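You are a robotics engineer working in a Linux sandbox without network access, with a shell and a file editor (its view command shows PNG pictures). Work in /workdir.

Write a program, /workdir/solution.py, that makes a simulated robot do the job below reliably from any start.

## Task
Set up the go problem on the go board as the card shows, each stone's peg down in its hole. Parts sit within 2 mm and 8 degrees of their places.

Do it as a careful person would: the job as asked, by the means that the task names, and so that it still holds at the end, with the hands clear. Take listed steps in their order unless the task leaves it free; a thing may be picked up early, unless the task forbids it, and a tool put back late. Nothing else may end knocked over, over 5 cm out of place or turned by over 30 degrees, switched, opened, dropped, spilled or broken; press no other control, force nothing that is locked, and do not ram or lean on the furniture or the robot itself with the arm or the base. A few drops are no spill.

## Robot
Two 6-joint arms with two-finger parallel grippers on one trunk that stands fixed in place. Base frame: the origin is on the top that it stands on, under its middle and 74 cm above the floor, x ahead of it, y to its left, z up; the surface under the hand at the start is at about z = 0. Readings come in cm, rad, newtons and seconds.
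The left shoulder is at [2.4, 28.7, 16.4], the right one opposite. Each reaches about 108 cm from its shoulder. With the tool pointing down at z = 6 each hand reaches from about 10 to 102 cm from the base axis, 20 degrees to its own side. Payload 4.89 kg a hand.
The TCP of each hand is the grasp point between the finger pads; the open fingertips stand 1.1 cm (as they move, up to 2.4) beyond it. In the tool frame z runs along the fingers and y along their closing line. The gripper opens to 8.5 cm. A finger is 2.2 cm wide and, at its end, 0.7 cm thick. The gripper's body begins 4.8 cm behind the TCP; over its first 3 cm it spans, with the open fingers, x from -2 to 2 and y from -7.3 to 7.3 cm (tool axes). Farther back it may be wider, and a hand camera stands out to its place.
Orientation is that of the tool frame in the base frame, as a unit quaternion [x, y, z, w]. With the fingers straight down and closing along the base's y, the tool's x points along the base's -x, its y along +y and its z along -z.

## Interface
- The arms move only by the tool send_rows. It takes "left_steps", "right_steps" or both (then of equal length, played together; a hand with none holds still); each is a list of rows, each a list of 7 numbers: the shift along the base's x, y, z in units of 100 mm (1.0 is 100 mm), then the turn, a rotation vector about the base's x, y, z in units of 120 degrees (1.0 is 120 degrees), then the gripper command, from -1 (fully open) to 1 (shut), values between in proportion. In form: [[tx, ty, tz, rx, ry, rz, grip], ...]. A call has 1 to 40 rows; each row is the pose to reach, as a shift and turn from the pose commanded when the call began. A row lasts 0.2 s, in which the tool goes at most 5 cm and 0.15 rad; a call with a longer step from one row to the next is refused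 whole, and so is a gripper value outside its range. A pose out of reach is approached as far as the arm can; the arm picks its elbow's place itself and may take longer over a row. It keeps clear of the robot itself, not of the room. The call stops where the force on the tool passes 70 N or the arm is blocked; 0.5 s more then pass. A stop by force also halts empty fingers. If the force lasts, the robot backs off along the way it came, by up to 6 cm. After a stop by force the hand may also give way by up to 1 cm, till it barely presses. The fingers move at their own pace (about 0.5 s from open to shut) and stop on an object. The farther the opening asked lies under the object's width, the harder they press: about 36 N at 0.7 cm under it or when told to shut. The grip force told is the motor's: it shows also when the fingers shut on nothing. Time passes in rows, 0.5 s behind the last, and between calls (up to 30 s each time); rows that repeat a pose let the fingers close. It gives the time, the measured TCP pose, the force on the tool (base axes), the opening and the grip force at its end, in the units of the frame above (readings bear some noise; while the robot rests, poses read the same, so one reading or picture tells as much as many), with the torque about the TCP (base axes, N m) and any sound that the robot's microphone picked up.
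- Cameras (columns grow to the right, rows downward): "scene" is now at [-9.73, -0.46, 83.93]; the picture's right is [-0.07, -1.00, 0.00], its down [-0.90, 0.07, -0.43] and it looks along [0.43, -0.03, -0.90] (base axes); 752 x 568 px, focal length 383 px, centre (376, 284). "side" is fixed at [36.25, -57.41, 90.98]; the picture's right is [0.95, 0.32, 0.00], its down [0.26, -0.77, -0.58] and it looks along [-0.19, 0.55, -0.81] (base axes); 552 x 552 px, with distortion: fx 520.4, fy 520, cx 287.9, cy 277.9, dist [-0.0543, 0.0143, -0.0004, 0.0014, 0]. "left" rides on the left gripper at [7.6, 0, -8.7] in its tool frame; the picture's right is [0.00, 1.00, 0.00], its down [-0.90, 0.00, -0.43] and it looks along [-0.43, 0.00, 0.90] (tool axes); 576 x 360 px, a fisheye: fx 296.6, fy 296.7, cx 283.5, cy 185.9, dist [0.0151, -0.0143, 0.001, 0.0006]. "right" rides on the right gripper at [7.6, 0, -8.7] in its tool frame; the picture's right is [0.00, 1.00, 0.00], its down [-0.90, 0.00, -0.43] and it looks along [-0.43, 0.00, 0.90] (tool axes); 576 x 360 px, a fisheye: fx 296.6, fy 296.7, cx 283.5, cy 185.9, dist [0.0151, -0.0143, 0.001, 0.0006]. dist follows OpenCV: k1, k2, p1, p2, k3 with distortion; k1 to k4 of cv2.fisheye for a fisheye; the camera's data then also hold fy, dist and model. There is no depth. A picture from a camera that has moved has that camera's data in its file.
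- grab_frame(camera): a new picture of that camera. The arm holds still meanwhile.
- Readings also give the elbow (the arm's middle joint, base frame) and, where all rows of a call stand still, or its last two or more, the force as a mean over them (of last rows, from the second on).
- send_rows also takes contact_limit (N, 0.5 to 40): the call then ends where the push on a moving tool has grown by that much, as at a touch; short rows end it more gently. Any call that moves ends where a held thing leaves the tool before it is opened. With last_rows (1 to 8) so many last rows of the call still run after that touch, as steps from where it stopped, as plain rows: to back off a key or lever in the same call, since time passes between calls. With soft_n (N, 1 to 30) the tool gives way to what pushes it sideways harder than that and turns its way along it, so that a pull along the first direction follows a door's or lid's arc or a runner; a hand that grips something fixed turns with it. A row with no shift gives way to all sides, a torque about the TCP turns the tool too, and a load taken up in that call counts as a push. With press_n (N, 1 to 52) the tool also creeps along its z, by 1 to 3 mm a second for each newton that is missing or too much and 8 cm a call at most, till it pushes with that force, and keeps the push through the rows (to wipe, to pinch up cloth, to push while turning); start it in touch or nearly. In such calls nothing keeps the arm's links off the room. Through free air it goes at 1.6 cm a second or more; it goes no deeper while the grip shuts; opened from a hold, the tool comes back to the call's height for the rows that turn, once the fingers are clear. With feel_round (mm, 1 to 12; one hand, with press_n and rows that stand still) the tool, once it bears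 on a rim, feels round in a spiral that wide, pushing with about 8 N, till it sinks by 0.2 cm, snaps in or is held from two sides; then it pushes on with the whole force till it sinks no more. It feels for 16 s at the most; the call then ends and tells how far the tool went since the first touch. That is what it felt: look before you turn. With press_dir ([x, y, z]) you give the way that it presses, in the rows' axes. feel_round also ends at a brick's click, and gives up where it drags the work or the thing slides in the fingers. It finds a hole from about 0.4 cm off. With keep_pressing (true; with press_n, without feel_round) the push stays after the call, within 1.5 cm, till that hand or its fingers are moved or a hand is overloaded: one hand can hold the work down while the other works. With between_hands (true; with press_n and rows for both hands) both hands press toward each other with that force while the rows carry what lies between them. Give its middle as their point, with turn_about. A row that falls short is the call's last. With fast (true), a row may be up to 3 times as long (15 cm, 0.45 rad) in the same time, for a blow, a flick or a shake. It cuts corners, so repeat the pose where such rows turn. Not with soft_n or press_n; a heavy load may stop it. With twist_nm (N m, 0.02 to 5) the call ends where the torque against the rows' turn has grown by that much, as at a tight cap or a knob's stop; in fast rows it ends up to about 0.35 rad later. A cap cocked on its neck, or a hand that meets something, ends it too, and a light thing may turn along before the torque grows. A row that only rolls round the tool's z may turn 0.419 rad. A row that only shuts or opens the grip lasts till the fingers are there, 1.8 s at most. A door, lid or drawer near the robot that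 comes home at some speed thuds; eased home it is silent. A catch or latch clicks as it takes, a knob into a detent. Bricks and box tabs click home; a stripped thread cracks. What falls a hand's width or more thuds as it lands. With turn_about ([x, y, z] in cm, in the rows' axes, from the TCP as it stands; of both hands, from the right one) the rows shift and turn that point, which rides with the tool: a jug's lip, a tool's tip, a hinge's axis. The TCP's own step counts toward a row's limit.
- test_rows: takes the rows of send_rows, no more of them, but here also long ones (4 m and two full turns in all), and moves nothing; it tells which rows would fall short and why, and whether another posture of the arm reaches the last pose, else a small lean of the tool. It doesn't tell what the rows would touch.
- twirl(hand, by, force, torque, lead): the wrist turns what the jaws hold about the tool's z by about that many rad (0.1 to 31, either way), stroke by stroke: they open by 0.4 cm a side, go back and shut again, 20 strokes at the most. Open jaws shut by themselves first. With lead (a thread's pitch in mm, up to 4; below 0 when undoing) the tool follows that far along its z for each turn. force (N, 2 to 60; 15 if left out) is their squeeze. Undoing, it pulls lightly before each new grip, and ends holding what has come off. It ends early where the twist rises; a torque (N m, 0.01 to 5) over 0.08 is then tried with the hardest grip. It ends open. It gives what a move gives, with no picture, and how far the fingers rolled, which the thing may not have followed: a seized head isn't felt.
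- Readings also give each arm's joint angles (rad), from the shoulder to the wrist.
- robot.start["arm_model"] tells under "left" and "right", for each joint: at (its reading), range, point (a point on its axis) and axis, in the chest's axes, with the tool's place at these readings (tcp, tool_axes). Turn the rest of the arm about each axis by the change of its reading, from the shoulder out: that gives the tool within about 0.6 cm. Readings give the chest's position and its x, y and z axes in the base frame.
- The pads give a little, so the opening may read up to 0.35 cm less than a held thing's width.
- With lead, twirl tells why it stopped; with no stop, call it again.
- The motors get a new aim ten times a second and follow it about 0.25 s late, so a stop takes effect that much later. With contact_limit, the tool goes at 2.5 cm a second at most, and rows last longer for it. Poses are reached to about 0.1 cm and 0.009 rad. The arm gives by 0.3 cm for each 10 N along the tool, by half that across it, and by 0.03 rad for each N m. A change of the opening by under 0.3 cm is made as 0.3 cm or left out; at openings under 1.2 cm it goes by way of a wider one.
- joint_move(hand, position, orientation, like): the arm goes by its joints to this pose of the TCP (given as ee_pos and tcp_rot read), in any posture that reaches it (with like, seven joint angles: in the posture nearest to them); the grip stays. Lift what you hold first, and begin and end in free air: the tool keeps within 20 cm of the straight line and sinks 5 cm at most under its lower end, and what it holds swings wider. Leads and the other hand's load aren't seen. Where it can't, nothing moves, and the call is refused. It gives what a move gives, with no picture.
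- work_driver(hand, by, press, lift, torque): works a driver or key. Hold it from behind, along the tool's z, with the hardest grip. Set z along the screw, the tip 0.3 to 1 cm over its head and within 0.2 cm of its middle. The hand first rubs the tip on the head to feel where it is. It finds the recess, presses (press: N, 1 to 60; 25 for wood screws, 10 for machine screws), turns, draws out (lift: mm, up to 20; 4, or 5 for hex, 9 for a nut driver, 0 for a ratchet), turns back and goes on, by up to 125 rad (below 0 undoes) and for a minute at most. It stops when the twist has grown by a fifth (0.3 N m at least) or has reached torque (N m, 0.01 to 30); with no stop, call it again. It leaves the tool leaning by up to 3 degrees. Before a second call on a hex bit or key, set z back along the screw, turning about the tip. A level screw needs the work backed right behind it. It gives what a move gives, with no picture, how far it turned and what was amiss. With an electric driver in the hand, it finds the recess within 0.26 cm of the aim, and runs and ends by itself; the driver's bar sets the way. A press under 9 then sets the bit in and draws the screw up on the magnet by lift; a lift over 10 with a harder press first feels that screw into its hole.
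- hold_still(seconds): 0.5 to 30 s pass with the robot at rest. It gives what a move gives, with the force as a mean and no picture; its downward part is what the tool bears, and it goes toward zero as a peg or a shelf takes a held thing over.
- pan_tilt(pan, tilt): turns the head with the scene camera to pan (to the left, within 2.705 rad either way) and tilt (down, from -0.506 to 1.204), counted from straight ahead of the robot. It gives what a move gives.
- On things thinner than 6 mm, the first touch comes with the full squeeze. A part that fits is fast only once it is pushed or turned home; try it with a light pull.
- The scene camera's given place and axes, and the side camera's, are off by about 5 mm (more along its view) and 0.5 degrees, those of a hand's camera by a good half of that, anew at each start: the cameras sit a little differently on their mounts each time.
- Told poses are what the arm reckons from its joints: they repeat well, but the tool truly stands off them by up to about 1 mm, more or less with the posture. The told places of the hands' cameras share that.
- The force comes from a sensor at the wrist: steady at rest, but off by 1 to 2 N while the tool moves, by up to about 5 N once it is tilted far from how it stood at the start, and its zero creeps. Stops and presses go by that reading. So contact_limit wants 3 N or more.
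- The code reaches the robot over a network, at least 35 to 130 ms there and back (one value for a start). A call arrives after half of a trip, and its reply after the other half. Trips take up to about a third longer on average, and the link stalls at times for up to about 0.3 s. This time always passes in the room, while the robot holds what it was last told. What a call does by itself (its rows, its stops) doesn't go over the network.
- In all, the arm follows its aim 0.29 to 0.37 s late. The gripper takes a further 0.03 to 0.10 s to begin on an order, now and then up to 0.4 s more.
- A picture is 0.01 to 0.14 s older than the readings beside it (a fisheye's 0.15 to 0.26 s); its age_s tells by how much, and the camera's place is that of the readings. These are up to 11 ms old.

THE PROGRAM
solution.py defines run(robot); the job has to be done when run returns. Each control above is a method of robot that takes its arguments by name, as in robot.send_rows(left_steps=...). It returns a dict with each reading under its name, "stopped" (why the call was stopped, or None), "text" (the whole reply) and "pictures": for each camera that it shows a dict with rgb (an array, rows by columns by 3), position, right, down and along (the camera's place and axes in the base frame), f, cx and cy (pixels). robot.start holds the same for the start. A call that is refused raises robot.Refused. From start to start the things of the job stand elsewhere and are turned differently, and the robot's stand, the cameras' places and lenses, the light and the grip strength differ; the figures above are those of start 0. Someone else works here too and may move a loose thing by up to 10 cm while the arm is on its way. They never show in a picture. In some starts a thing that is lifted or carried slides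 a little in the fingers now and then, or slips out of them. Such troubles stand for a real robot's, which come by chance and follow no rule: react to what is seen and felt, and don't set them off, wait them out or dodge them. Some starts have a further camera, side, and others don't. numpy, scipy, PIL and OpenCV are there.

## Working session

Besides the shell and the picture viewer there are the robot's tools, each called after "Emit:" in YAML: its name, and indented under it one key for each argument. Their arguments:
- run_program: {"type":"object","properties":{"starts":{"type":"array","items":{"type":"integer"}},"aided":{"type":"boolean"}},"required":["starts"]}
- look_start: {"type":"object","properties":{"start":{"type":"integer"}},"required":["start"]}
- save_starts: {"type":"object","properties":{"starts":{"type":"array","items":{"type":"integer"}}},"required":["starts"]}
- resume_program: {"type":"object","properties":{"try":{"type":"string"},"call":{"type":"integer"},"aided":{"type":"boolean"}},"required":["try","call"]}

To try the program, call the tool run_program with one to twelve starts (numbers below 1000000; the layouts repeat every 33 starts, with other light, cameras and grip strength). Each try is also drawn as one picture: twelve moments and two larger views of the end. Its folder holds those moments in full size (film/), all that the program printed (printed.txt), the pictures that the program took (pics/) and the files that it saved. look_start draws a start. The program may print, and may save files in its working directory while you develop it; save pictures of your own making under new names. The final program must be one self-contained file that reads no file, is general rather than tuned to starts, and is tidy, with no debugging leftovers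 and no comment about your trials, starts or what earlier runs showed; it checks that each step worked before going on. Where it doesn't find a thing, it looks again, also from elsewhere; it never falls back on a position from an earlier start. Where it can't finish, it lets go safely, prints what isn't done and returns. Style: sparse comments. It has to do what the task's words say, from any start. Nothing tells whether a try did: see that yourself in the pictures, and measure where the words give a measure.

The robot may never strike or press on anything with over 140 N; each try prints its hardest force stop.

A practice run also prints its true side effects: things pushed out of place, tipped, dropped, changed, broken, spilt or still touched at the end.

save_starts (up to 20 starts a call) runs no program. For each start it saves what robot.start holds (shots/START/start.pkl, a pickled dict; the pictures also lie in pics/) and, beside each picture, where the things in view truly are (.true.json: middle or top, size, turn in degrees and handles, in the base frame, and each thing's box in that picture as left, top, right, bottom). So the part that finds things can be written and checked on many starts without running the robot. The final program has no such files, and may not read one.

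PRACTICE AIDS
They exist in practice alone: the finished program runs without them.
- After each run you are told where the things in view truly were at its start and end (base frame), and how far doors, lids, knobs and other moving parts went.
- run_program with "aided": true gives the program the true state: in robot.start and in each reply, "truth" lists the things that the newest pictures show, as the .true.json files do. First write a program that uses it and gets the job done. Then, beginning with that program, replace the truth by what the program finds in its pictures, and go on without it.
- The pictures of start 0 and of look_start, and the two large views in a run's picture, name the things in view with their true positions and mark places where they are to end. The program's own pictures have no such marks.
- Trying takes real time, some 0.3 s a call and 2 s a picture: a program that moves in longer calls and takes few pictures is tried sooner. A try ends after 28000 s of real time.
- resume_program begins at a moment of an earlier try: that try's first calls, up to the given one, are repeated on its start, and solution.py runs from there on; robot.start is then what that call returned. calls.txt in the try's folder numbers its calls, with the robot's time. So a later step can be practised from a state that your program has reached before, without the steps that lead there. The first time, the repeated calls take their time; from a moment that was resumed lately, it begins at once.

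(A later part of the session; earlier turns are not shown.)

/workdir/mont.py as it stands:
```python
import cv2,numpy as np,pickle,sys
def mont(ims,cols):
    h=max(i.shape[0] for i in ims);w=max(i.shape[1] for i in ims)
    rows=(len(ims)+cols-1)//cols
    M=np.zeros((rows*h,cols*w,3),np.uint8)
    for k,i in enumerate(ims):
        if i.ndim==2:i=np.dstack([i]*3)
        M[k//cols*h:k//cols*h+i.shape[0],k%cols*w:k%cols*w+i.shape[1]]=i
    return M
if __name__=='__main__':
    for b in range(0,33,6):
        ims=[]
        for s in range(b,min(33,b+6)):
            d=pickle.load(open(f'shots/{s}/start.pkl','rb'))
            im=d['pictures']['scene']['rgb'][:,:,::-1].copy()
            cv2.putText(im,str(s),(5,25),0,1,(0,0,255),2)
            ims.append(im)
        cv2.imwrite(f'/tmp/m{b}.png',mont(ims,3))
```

View /tmp/m0.png

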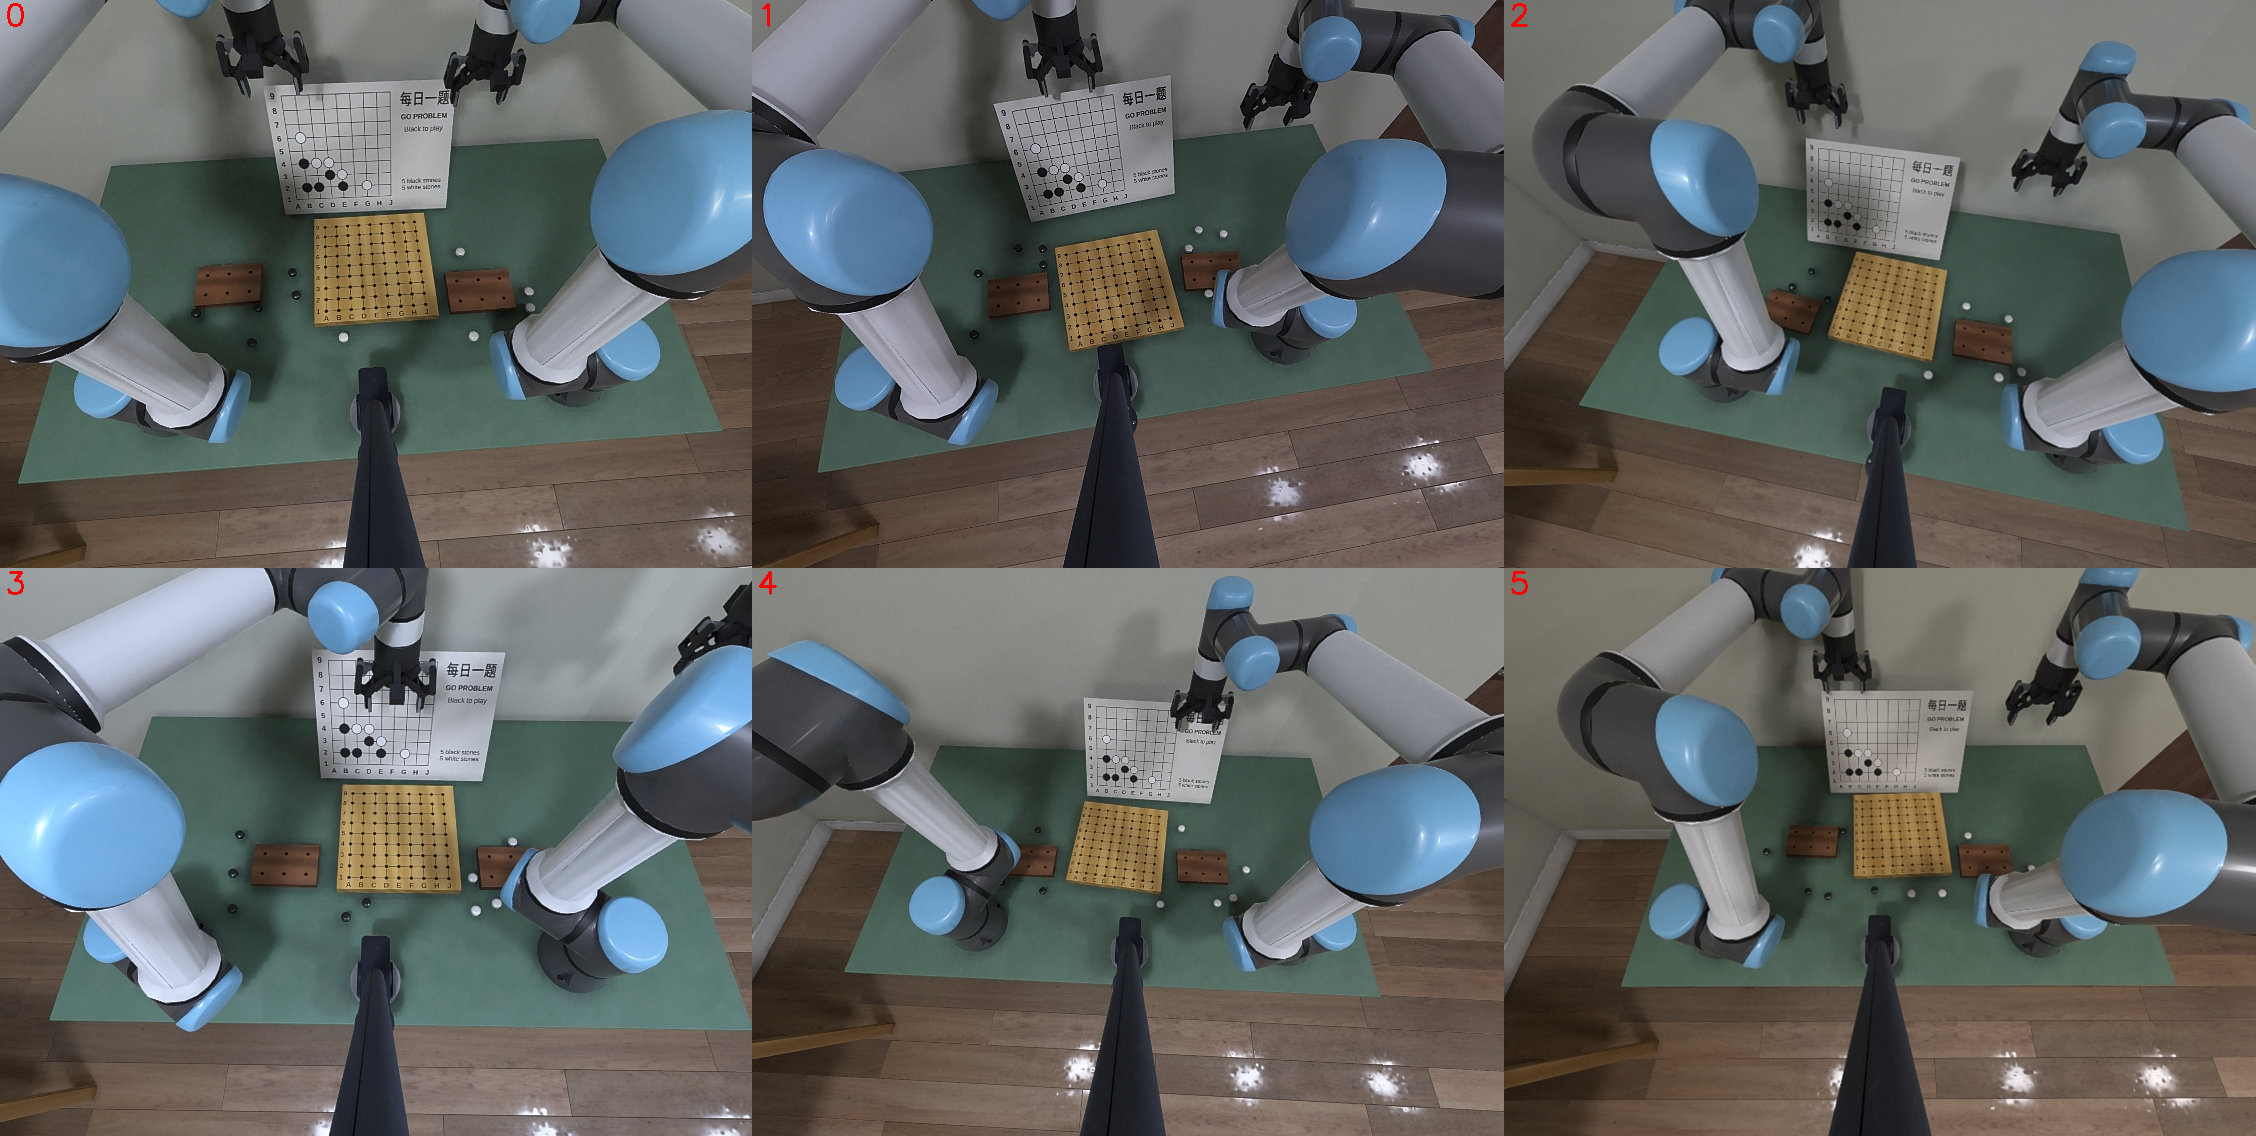

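View /tmp/m6.png

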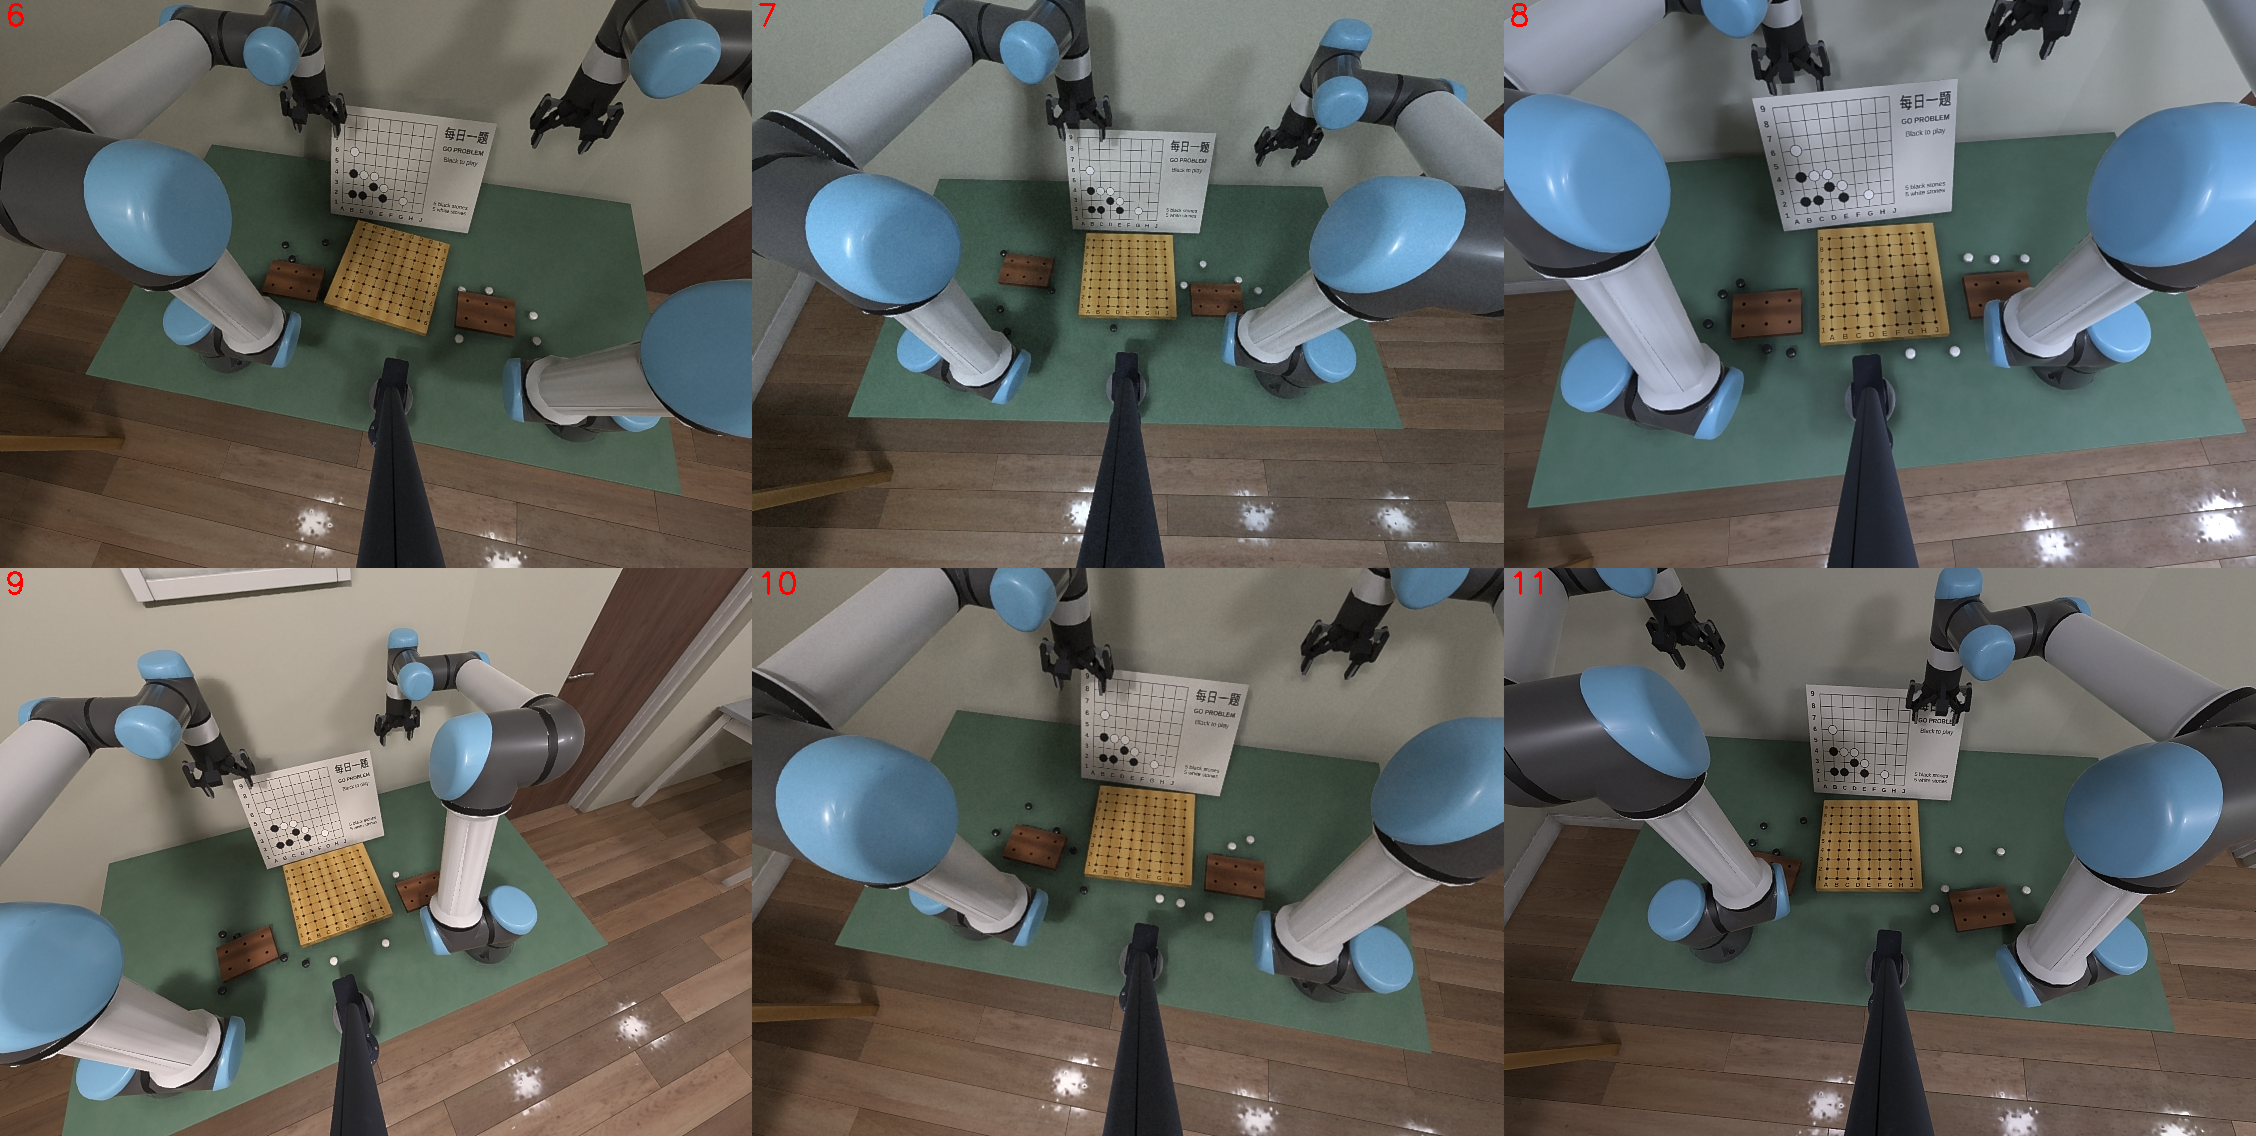

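```bash
cd /workdir; cat > m2.py <<'E'
import cv2,numpy as np,pickle,json
from mont import mont
ims=[]
for s in range(12,33):
    d=pickle.load(open(f'shots/{s}/start.pkl','rb'))
    im=d['pictures']['scene']['rgb'][:,:,::-1].copy()
    T=json.load(open(f'shots/{s}/pics/000_scene.true.json'))['things']
    b=[t for t in T if t['name']=='go board']
    bx=b[0]['box'] if b else [320,220,430,330]
    cx,cy=(bx[0]+bx[2])//2,(bx[1]+bx[3])//2
    x0=max(0,cx-200);y0=max(0,cy-190)
    im=im[y0:y0+300,x0:x0+400].copy()
    cv2.putText(im,str(s),(5,25),0,1,(0,0,255),2)
    ims.append(im)
cv2.imwrite('/tmp/a.png',mont(ims,5))
E
python3 m2.py
```

```text
(no output)
```

View /tmp/a.png

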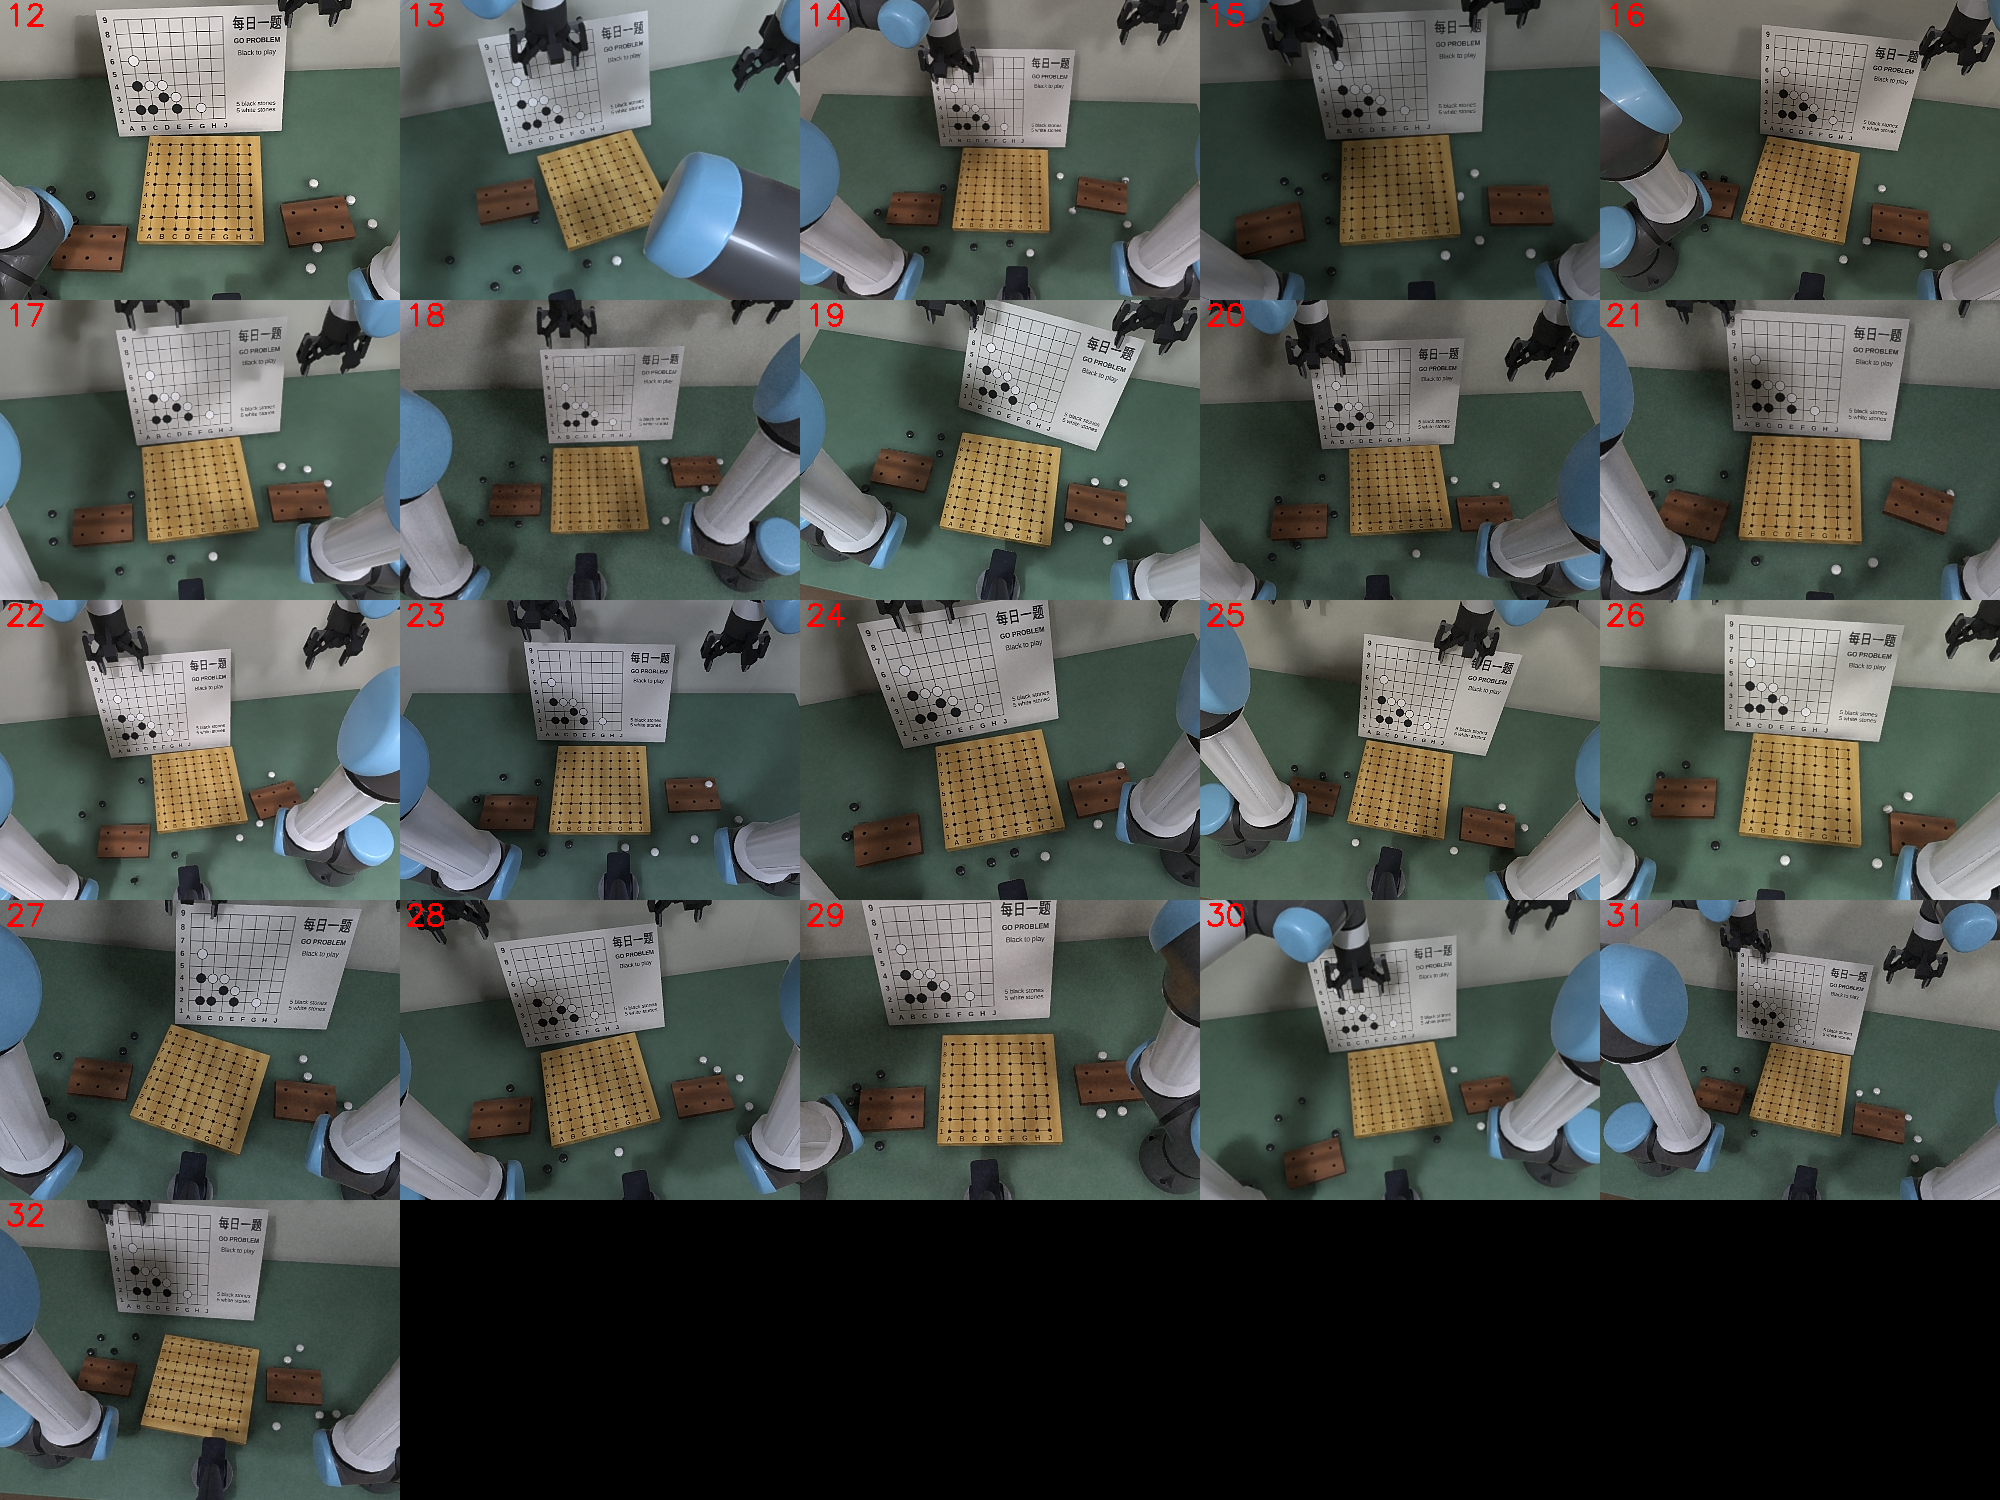

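Emit:
look_start:
  start: 6

```text
t: 0.0
left_ee_pos: [54.28, 27.85, 27.72]
left_tcp_rot: [0.0, 1.0, 0.0, 0.0]
left_contact_force: [0.0, 0.0, 0.0]
left_ft_torque: [0.0, 0.0, 0.0]
left_opening: 8.51
left_grip_force: 0.1
left_joint angles: [0.016, -0.002, 0.0, 1.752, 1.751, 1.571, 0.016]
left_elbow: [5.9, 41.29, 58.91]
right_ee_pos: [50.33, -24.78, 35.42]
right_tcp_rot: [0.0, 1.0, 0.0, 0.0]
right_contact_force: [0.0, 0.0, 0.0]
right_ft_torque: [0.0, 0.0, 0.0]
right_opening: 8.51
right_grip_force: 0.0
right_joint angles: [0.086, -0.084, 0.0, 1.632, 1.548, 1.571, 0.086]
right_elbow: [2.41, -41.58, 58.8]
chest position: [0.0, 0.02, 16.38]
chest axes: [[1.0, -0.0002, 0.0], [0.0002, 1.0, 0.0], [0.0, 0.0, 1.0]]
head pan, tilt: [0.182, 1.122]
pictures: runs/003_start6/pics/000_scene.png, runs/003_start6/pics/000_right.png, runs/003_start6/pics/000_left.png, runs/003_start6/pics/000_side.png
```

View /workdir/runs/003_start6/pics/000_scene.png

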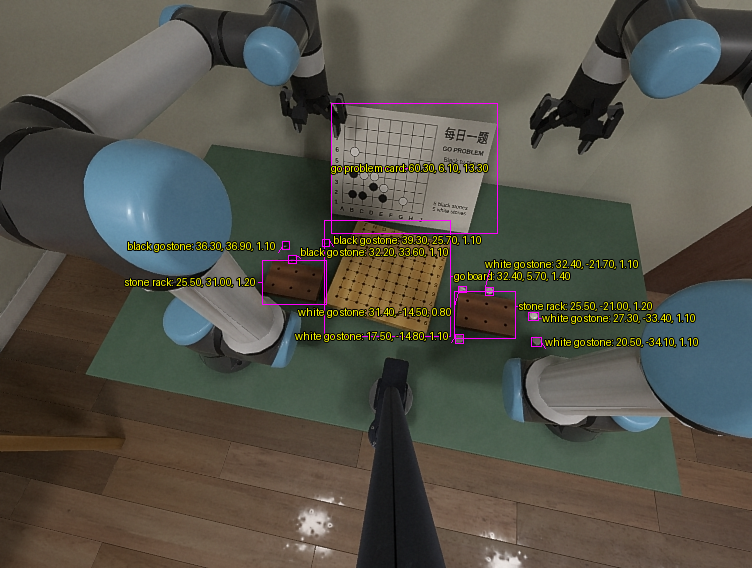

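```bash
cd /workdir; python3 -c "
import pickle,numpy as np
for s in range(33):
    d=pickle.load(open(f'shots/{s}/start.pkl','rb'))
    p=d['pictures']
    print(s,[ (c,p[c]['rgb'].shape[:2],p[c]['f'],p[c]['cx'],p[c]['cy']) for c in ('scene','left')], 'dist' in p['scene'], d['left_tcp_rot'], np.round(np.array(p['left']['position'])-d['left_ee_pos'],2),np.round(np.array(p['right']['position'])-d['right_ee_pos'],2), p['side']['position'])
" | cut -c1-250 | head -12
```

```text
0 [('scene', (568, 752), 383.1, 376.0, 284.0), ('left', (360, 576), 296.6, 283.5, 185.9)] False [0.0, 1.0, -0.001, 0.001] [-7.66  0.04  8.65] [-7.66  0.06  8.66] [ 36.25 -57.41  90.98]
1 [('scene', (568, 752), 345.7, 376.0, 284.0), ('left', (360, 576), 296.6, 283.5, 185.9)] False [0.0, 1.0, 0.0, 0.0] [-7.65  0.03  8.64] [-7.65  0.03  8.66] [ 20.57 -92.52  45.64]
2 [('scene', (568, 752), 327.3, 376.0, 284.0), ('left', (360, 576), 296.6, 283.5, 185.9)] False [0.0, 1.0, 0.0, 0.0] [-7.63 -0.03  8.66] [-7.62 -0.04  8.65] [ 50.08  15.1  106.44]
3 [('scene', (568, 752), 388.8, 376.0, 284.0), ('left', (360, 576), 296.6, 283.5, 185.9)] False [0.001, 1.0, 0.0, 0.0] [-7.62 -0.05  8.65] [-7.6  -0.05  8.65] [ 46.67  33.72 146.44]
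4 [('scene', (568, 752), 293.4, 376.0, 284.0), ('left', (360, 576), 296.6, 283.5, 185.9)] False [0.0, 1.0, 0.0, 0.0] [-7.66 -0.04  8.64] [-7.66 -0.06  8.64] [ 59.87  35.28 119.13]
5 [('scene', (568, 752), 308.6, 376.0, 284.0), ('left', (360, 576), 296.6, 283.5, 185.9)] False [0.0, 1.0, 0.0, 0.001] [-7.63 -0.01  8.63] [-7.61 -0.11  8.65] [ 57.49  -1.49 143.48]
6 [('scene', (568, 752), 336.5, 376.0, 284.0), ('left', (360, 576), 296.6, 283.5, 185.9)] False [0.0, 1.0, 0.0, 0.0] [-7.63  0.01  8.63] [-7.59  0.06  8.66] [  9.87 -72.74  63.9 ]
7 [('scene', (568, 752), 304.9, 376.0, 284.0), ('left', (360, 576), 296.6, 283.5, 185.9)] False [-0.001, 1.0, 0.0, 0.0] [-7.63 -0.04  8.63] [-7.58 -0.03  8.63] [ 49.47 -36.8  139.8 ]
8 [('scene', (568, 752), 389.3, 376.0, 284.0), ('left', (360, 576), 296.6, 283.5, 185.9)] False [0.0, 1.0, 0.0, 0.0] [-7.62 -0.02  8.64] [-7.58 -0.04  8.65] [ 51.54   2.16 106.06]
9 [('scene', (568, 752), 295.0, 376.0, 284.0), ('left', (360, 576), 296.6, 283.5, 185.9)] False [0.0, 1.0, 0.0, 0.0] [-7.6   0.05  8.61] [-7.54  0.11  8.43] [ 53.65 -35.03 145.24]
10 [('scene', (568, 752), 332.0, 376.0, 284.0), ('left', (360, 576), 296.6, 283.5, 185.9)] False [0.0, 1.0, 0.0, 0.0] [-7.62  0.04  8.64] [-7.56  0.07  8.64] [44.64 83.76 81.77]
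11 [('scene', (568, 752), 333.2, 376.0, 284.0), ('left', (360, 576), 296.6, 283.5, 185.9)] False [0.0, 1.0, 0.0, 0.0] [-7.65 -0.04  8.65] [-7.7  -0.1   8.63] [ 29.41  41.4  114.01]
```

```bash
mkdir -p /workdir/dev; cd /workdir; cat > dev/base.py <<'E'
import numpy as np, cv2, pickle
from scipy.spatial.transform import Rotation as Rot
DOWN = Rot.from_quat([0,1,0,0])
class Bot:
    def __init__(s, robot):
        s.r=robot; s.last=robot.start; s.grip={'left':-1.,'right':-1.}; s.log=[]
    def pose(s,h):
        return np.array(s.last[h+'_ee_pos'],float), Rot.from_quat(s.last[h+'_tcp_rot'])
    def rows(s,h,p,R=None,g=None,step=4.0,astep=0.14,settle=1):
        p0,R0=s.pose(h)
        R=R0 if R is None else R
        g=s.grip[h] if g is None else g
        d=np.array(p,float)-p0; w=(R*R0.inv()).as_rotvec()
        n=int(max(1,np.ceil(np.linalg.norm(d)/step),np.ceil(np.linalg.norm(w)/astep)))
        rows=[list(d*k/n/10)+list(w*k/n/(2*np.pi/3))+[g] for k in range(1,n+1)]
        return [[float(v) for v in r] for r in rows+[rows[-1]]*settle]
    def go(s,h,p,R=None,g=None,step=4.0,astep=0.14,settle=1,**kw):
        rows=s.rows(h,p,R,g,step,astep,settle)
        if g is not None: s.grip[h]=g
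        s.last=s.r.send_rows(**{h+'_steps':rows[:40]},**kw)
        print('go',h,np.round(p,2),'->',s.last[h+'_ee_pos'],s.last[h+'_tcp_rot'],'F',s.last[h+'_contact_force'],'op',s.last[h+'_opening'],s.last[h+'_grip_force'],s.last['stopped'],list(s.last.get('pictures',{})),'t',s.last['t'])
        return s.last
    def pic(s,c,tag=''):
        r=s.r.grab_frame(camera=c)
        s.log.append(dict(tag=tag,cam=c,pic=r['pictures'][c],read={k:v for k,v in s.last.items() if k!='pictures'},truth=r.get('truth')))
        return r
    def save(s):
        pickle.dump(s.log,open('log.pkl','wb'))
def ori(yaw=0,pitch=0):
    return Rot.from_euler('z',yaw,degrees=True)*Rot.from_euler('y',pitch,degrees=True)*DOWN
E
cat dev/base.py > solution.py; cat >> solution.py <<'E'
def run(robot):
    b=Bot(robot)
    print([m for m in dir(robot) if not m.startswith('__')])
    for h in ('left','right'):
        p,R=b.pose(h); b.go(h,[p[0],p[1],40])
    print(b.last['text'])
    b.go('right',[40,-50,40])
    b.go('left',[34,-2,35])
    b.go('left',[38,-2,20]); r=b.pic('left'); print(r.keys(), r['text']); b.pic('scene')
    b.go('left',[32,0,10]); b.pic('left')
    b.go('left',[27,8,6]); b.pic('left')
    b.go('left',[33.5,17.6,10],ori(90)); b.pic('left')
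    b.go('left',[33.5,17.6,10],ori(-90)); b.pic('left')
    b.go('left',[33.5,17.6,10],ori(0)); b.pic('left')
    b.go('left',[33.5,22,15],ori(0));
    b.go('left',[36,22,15],ori(0,-30)); b.pic('left')
    b.go('left',[36,22,15],ori(0,0));
    b.go('left',[20,6,15],ori(0,0)); b.pic('left')
    print(robot.test_rows(left_steps=b.rows('left',[16.7,26.1,3],step=100,settle=0)))
    b.go('left',[16.5,5.9,6],ori(0,0)); b.pic('left')
    b.go('left',[16.5,5.9,3],ori(0,0)); b.pic('left'); b.pic('side'); b.pic('scene')
    b.go('left',[16.5,5.9,15],ori(0,0));
    b.save()
E
```

```text
(no output)
```

Emit:
run_program:
  starts: [0]
  aided: true

```text
start 0: the program ran to its end; ended at 37 s after 31 calls; force stops 0; side effects: none; picture: runs/004_start0/film.png
truly, at the start (base frame, cm): go board middle [33.7, -1.7, 1.4], turned -90.0 degrees; black go stone middle [33.5, 17.6, 1.1], turned -110.0 degrees; black go stone middle [24.7, 39.3, 1.1], turned -167.0 degrees; black go stone middle [27.5, 16.6, 1.1], turned 142.0 degrees; black go stone middle [16.7, 26.1, 1.1], turned -7.0 degrees; black go stone middle [25.0, 25.2, 1.1], turned 91.0 degrees; white go stone middle [24.5, -37.4, 1.1], turned -167.0 degrees; white go stone middle [36.2, -23.3, 1.1], turned -111.0 degrees; white go stone middle [20.5, -36.8, 1.1], turned -147.0 degrees; white go stone middle [14.8, -22.8, 1.1], turned 104.0 degrees; white go stone middle [16.5, 5.9, 1.1], turned -83.0 degrees; go problem card middle [60.4, -1.2, 13.3], turned -91.0 degrees; stone rack middle [25.5, -26.0, 1.2], turned -90.0 degrees; stone rack middle [31.2, 32.3, 1.2], turned -89.0 degrees
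truly, at the end (base frame, cm): go board middle [33.7, -1.7, 1.4], turned -90.0 degrees; black go stone middle [33.5, 17.6, 1.1], turned -110.0 degrees; black go stone middle [24.7, 39.3, 1.1], turned -167.0 degrees; black go stone middle [27.5, 16.6, 1.1], turned 142.0 degrees; black go stone middle [16.7, 26.1, 1.1], turned -7.0 degrees; black go stone middle [25.0, 25.2, 1.1], turned 91.0 degrees; white go stone middle [24.5, -37.4, 1.1], turned -167.0 degrees; white go stone middle [36.2, -23.3, 1.1], turned -111.0 degrees; white go stone middle [20.5, -36.8, 1.1], turned -147.0 degrees; white go stone middle [14.8, -22.8, 1.1], turned 104.0 degrees; white go stone middle [16.5, 5.9, 1.1], turned -83.0 degrees; stone rack middle [31.2, 32.3, 1.2], turned -89.0 degrees; stone rack middle [25.5, -26.0, 1.2], turned -90.0 degrees; go problem card middle [60.4, -1.2, 13.3], turned -91.0 degrees
)", 'left hand would fall short': "row 1 (row 1: the arm would meet the robot's body; short by 4.4 cm and 0.0 rad; no clear posture reaches the last pose from here; it does with the tool turned by [0.192, 0.192, 0.0] rad about the base axes)", 'truth': [{'name': 'go board', 'centre': [33.7, -1.7, 1.4], 'size': [27.8, 27.8, 2.8], 'yaw': -90.0, 'tilt': 0, 'foot_top_z': [0.0, 2.8]}, {'name': 'black go stone', 'centre': [33.5, 17.6, 1.1], 'size': [2.1, 2.1, 2.1], 'yaw': -110.0, 'tilt': 0, 'foot_top_z': [0.0, 2.1]}, {'name': 'black go stone', 'centre': [24.7, 39.3, 1.1], 'size': [2.1, 2.1, 2.1], 'yaw': -167.0, 'tilt': 0, 'foot_top_z': [0.0, 2.1]}, {'name': 'black go stone', 'centre': [27.5, 16.6, 1.1], 'size': [2.1, 2.1, 2.1], 'yaw': 142.0, 'tilt': 0, 'foot_top_z': [0.0, 2.1]}, {'name': 'black go stone', 'centre': [16.7, 26.1, 1.1], 'size': [2.1, 2.1, 2.1], 'yaw': -7.0, 'tilt': 0,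 'foot_top_z': [0.0, 2.1]}, {'name': 'black go stone', 'centre': [25.0, 25.2, 1.1], 'size': [2.1, 2.1, 2.1], 'yaw': 91.0, 'tilt': 0, 'foot_top_z': [0.0, 2.1]}, {'name': 'white go stone', 'centre': [24.5, -37.4, 1.1], 'size': [2.1, 2.1, 2.1], 'yaw': -167.0, 'tilt': 0, 'foot_top_z': [0.0, 2.1]}, {'name': 'white go stone', 'centre': [36.2, -23.3, 1.1], 'size': [2.1, 2.1, 2.1], 'yaw': -111.0, 'tilt': 0, 'foot_top_z': [0.0, 2.1]}, {'name': 'white go stone', 'centre': [20.5, -36.8, 1.1], 'size': [2.1, 2.1, 2.1], 'yaw': -147.0, 'tilt': 0, 'foot_top_z': [0.0, 2.1]}, {'name': 'white go stone', 'centre': [14.8, -22.8, 1.1], 'size': [2.1, 2.1, 2.1], 'yaw': 104.0, 'tilt': 0, 'foot_top_z': [0.0, 2.1]}, {'name': 'white go stone', 'centre': [16.5, 5.9, 1.1], 'size': [2.1, 2.1, 2.1], 'yaw': -83.0, 'tilt': 0, 'foot_top_z': [0.0, 2.1]}, {'name': 'stone rack', 'centre': [31.2, 32.3, 1.2], 'size': [15.0, 10.0, 2.4], 'yaw': -89.0, 'tilt': 0, 'foot_top_z': [0.0, 2.4]}, {'name': 'stone rack', 'centre': [25.5, -26.0, 1.2], 'size': [15.0, 10.0, 2.4], 'yaw': -90.0, 'tilt': 0, 'foot_top_z': [0.0, 2.4]}, {'name': 'go problem card', 'centre': [60.4, -1.2, 13.3], 'size': [42.0, 19.3, 26.5], 'yaw': -91.0, 'tilt': 0, 'foot_top_z': [0.0, 26.5]}], 'pictures': {}}
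go left [16.5  5.9  6. ] -> [16.48, 5.89, 6.02] [-0.001, 1.0, -0.001, 0.0] F [-0.1, 0.1, 0.2] op 8.53 0.0 None [] t 33.8
go left [16.5  5.9  3. ] -> [16.5, 5.94, 3.01] [-0.001, 1.0, -0.001, 0.0] F [0.1, 0.2, 0.3] op 8.53 0.1 None [] t 35.1
go left [16.5  5.9 15. ] -> [16.53, 5.9, 14.93] [0.003, 1.0, 0.001, 0.002] F [0.0, -0.2, -0.6] op 8.53 0.0 None [] t 37.1
```

```bash
cd /workdir; ls runs/004_start0 runs/004_start0/pics; cut -c1-700 runs/004_start0/printed.txt | head -70; head -8 runs/004_start0/calls.txt | cut -c1-200
```

```text
runs/004_start0:
calls.txt
film
film.png
log.pkl
pics
printed.txt
solution.py

runs/004_start0/pics:
000_left.json
000_left.png
000_right.json
000_right.png
000_scene.json
000_scene.png
000_side.json
000_side.png
007_left.json
007_left.png
008_scene.json
008_scene.png
010_left.json
010_left.png
012_left.json
012_left.png
015_left.json
015_left.png
017_left.json
017_left.png
020_left.json
020_left.png
023_left.json
023_left.png
027_left.json
027_left.png
030_left.json
030_left.png
033_left.json
033_left.png
034_side.json
034_side.png
035_scene.json
035_scene.png
['Refused', '_answer', '_n', 'start']
go left [54.08 14.91 40.  ] -> [54.07, 14.94, 40.02] [0.0, 1.0, -0.001, 0.001] F [0.1, 0.1, -0.6] op 8.53 0.0 None [] t 1.4
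go right [ 56.7  -24.95  40.  ] -> [56.7, -24.94, 39.99] [0.001, 1.0, 0.0, 0.001] F [-0.6, -0.8, 0.0] op 8.53 0.1 None [] t 3.0
t: 3.0
left_ee_pos: [54.08, 14.93, 40.01]
left_tcp_rot: [0.0, 1.0, -0.001, 0.001]
left_contact_force: [-0.1, 0.0, -0.5]
left_ft_torque: [-0.02, -0.03, 0.0]
left_opening: 8.53
left_grip_force: 0.0
left_joint angles: [0.267, 0.11, 0.0, 1.319, 1.431, 1.571, 0.267]
left_elbow: [10.3, 40.09, 58.59]
right_ee_pos: [56.7, -24.94, 39.99]
right_tcp_rot: [0.001, 1.0, 0.0, 0.001]
right_contact_force: [-0.6, -0.8, 0.0]
right_ft_torque: [0.1, -0.07, -0.01]
right_opening: 8.53
right_grip_force: 0.1
right_joint angles: [0.072, 0.07, 0.0, 1.363, 1.435, 1.571, 0.072]
right_elbow: [8.89, -41.1, 58.82]
right joints allow a turn about the tool's z of: [2.967, -3.142]
chest position: [-0.01, 0.0, 16.4]
chest axes: [[1.0, 0.0, 0.0], [0.0, 1.0, 0.0], [0.0, 0.0, 1.0]]
head pan, tilt: [-0.073, 1.126]
go right [ 40 -50  40] -> [39.99, -49.99, 39.96] [0.001, 1.0, 0.001, 0.001] F [0.6, 0.2, 0.2] op 8.53 0.1 None [] t 5.6
go left [34 -2 35] -> [34.0, -1.97, 34.95] [0.0, 1.0, -0.001, 0.001] F [-0.1, 0.4, 0.1] op 8.53 0.1 None [] t 8.0
go left [38 -2 20] -> [37.97, -2.02, 20.03] [0.0, 1.0, -0.001, 0.0] F [0.3, 0.2, 0.1] op 8.53 0.0 None [] t 9.8
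dict_keys(['stopped', 'text', 'taken', 'truth', 'pictures']) taken
go left [32  0 10] -> [31.99, 0.03, 9.99] [0.0, 1.0, -0.001, 0.001] F [0.0, 0.1, 0.0] op 8.53 0.0 None [] t 11.6
go left [27  8  6] -> [26.99, 7.94, 6.01] [0.0, 1.0, -0.001, 0.001] F [0.2, 0.2, -0.1] op 8.53 0.2 None [] t 13.3
go left [33.5 17.6 10. ] -> [33.51, 17.62, 9.98] [0.708, -0.706, -0.001, 0.0] F [-0.1, 0.2, 0.1] op 8.53 0.1 None [] t 16.8
go left [33.5 17.6 10. ] -> [33.52, 17.73, 9.97] [0.977, -0.212, -0.001, 0.002] F [0.1, -0.2, 0.0] op 8.53 0.1 None [] t 19.5
go left [33.5 17.6 10. ] -> [33.55, 17.57, 10.03] [0.001, 1.0, -0.001, -0.002] F [-0.1, 0.3, -0.1] op 8.53 0.0 None [] t 24.6
go left [33.5 22.  15. ] -> [33.46, 21.98, 14.98] [0.0, 1.0, 0.0, 0.002] F [0.1, -0.3, -0.6] op 8.53 0.1 None [] t 26.1
go left [36 22 15] -> [35.98, 22.03, 15.03] [0.001, 0.966, 0.001, 0.258] F [0.4, -0.1, 0.3] op 8.53 0.1 None [] t 27.9
go left [36 22 15] -> [36.01, 22.02, 15.0] [0.0, 1.0, -0.003, -0.001] F [0.1, 0.4, -0.3] op 8.53 0.0 None [] t 29.8
go left [20  6 15] -> [20.03, 5.95, 15.01] [-0.001, 1.0, 0.003, 0.0] F [0.1, 0.5, -0.2] op 8.53 0.0 None [] t 32.0
{'stopped': None, 'text': "left hand would fall short: row 1 (row 1: the arm would meet the robot's body; short by 4.4 cm and 0.0 rad; no clear posture reaches the last pose from here; it does with the tool turned by [0.192, 0.192, 0.0] rad about the base axes)", 'left hand would fall short': "row 1 (row 1: the arm would meet the robot's body; short by 4.4 cm and 0.0 rad; no clear posture reaches the last pose from here; it does with the tool turned by [0.192, 0.192, 0.0] rad about the base axes)", 'truth': [{'name': 'go board', 'centre': [33.7, -1.7, 1.4], 'size': [27.8, 27.8, 2.8], 'yaw': -90.0, 'tilt': 0, 'foot_top_z': [0.0, 2.8]}, {'name': 'black go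 stone', 'centre': [33.5, 17.6, 1.1], '
go left [16.5  5.9  6. ] -> [16.48, 5.89, 6.02] [-0.001, 1.0, -0.001, 0.0] F [-0.1, 0.1, 0.2] op 8.53 0.0 None [] t 33.8
go left [16.5  5.9  3. ] -> [16.5, 5.94, 3.01] [-0.001, 1.0, -0.001, 0.0] F [0.1, 0.2, 0.3] op 8.53 0.1 None [] t 35.1
go left [16.5  5.9 15. ] -> [16.53, 5.9, 14.93] [0.003, 1.0, 0.001, 0.002] F [0.0, -0.2, -0.6] op 8.53 0.0 None [] t 37.1
1 1.4 s send_rows
2 3.0 s send_rows
3 5.6 s send_rows
4 8.0 s send_rows
5 9.8 s send_rows
6 9.9 s grab_frame
7 10.0 s grab_frame
8 11.6 s send_rows
```

View /workdir/runs/004_start0/film.png

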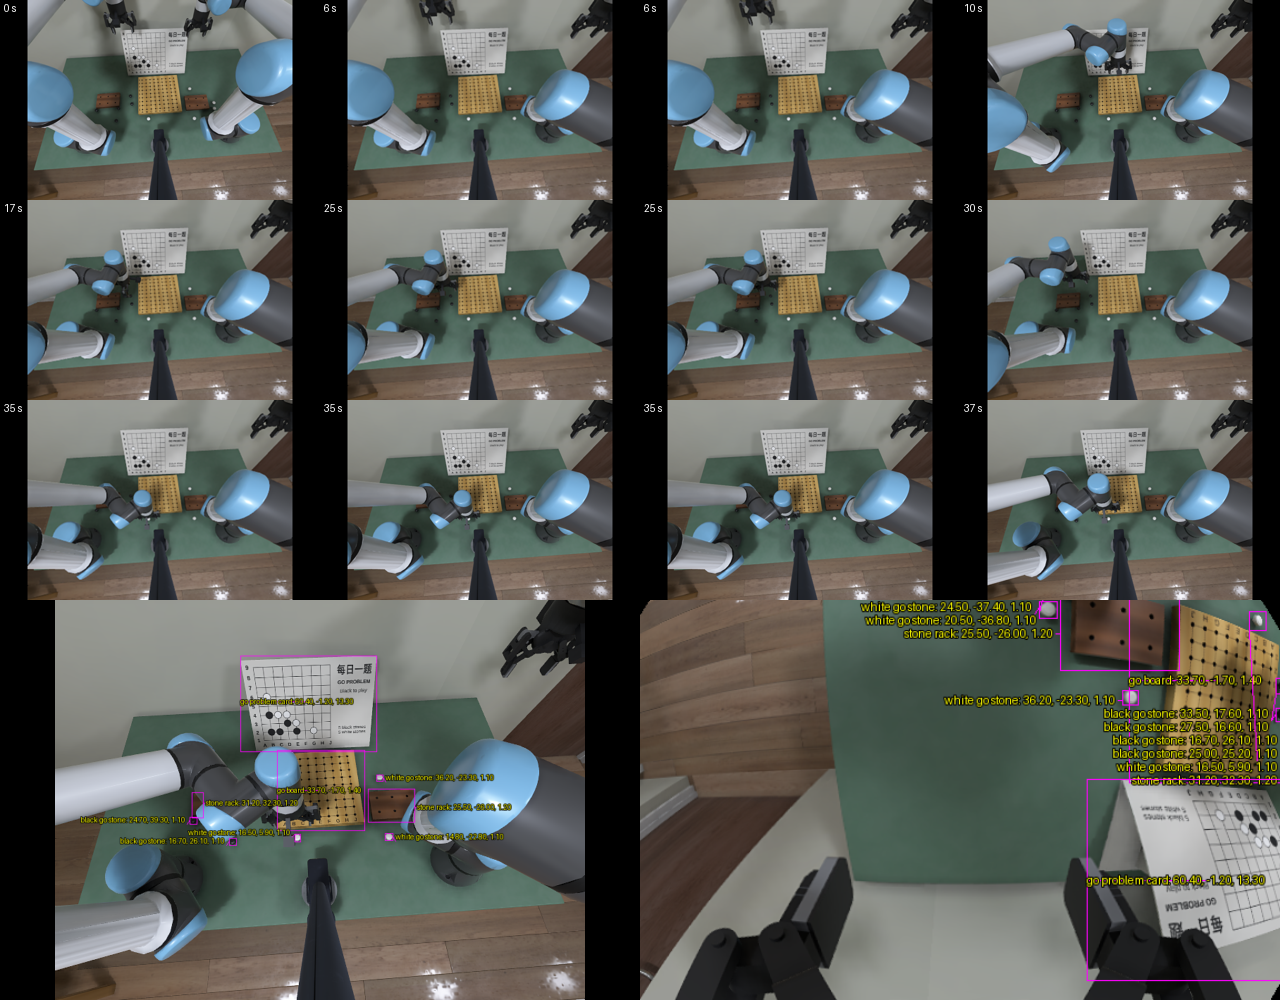

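```bash
cd /workdir; python3 -c "
import cv2,glob
from mont import mont
fs=sorted(glob.glob('runs/004_start0/pics/0*_left.png'))[1:]
ims=[cv2.imread(f) for f in fs]
for i,f in zip(ims,fs): cv2.putText(i,f[-12:-9],(5,25),0,1,(0,0,255),2)
cv2.imwrite('/tmp/a.png',mont(ims,3))
"
```

```text
(no output)
```

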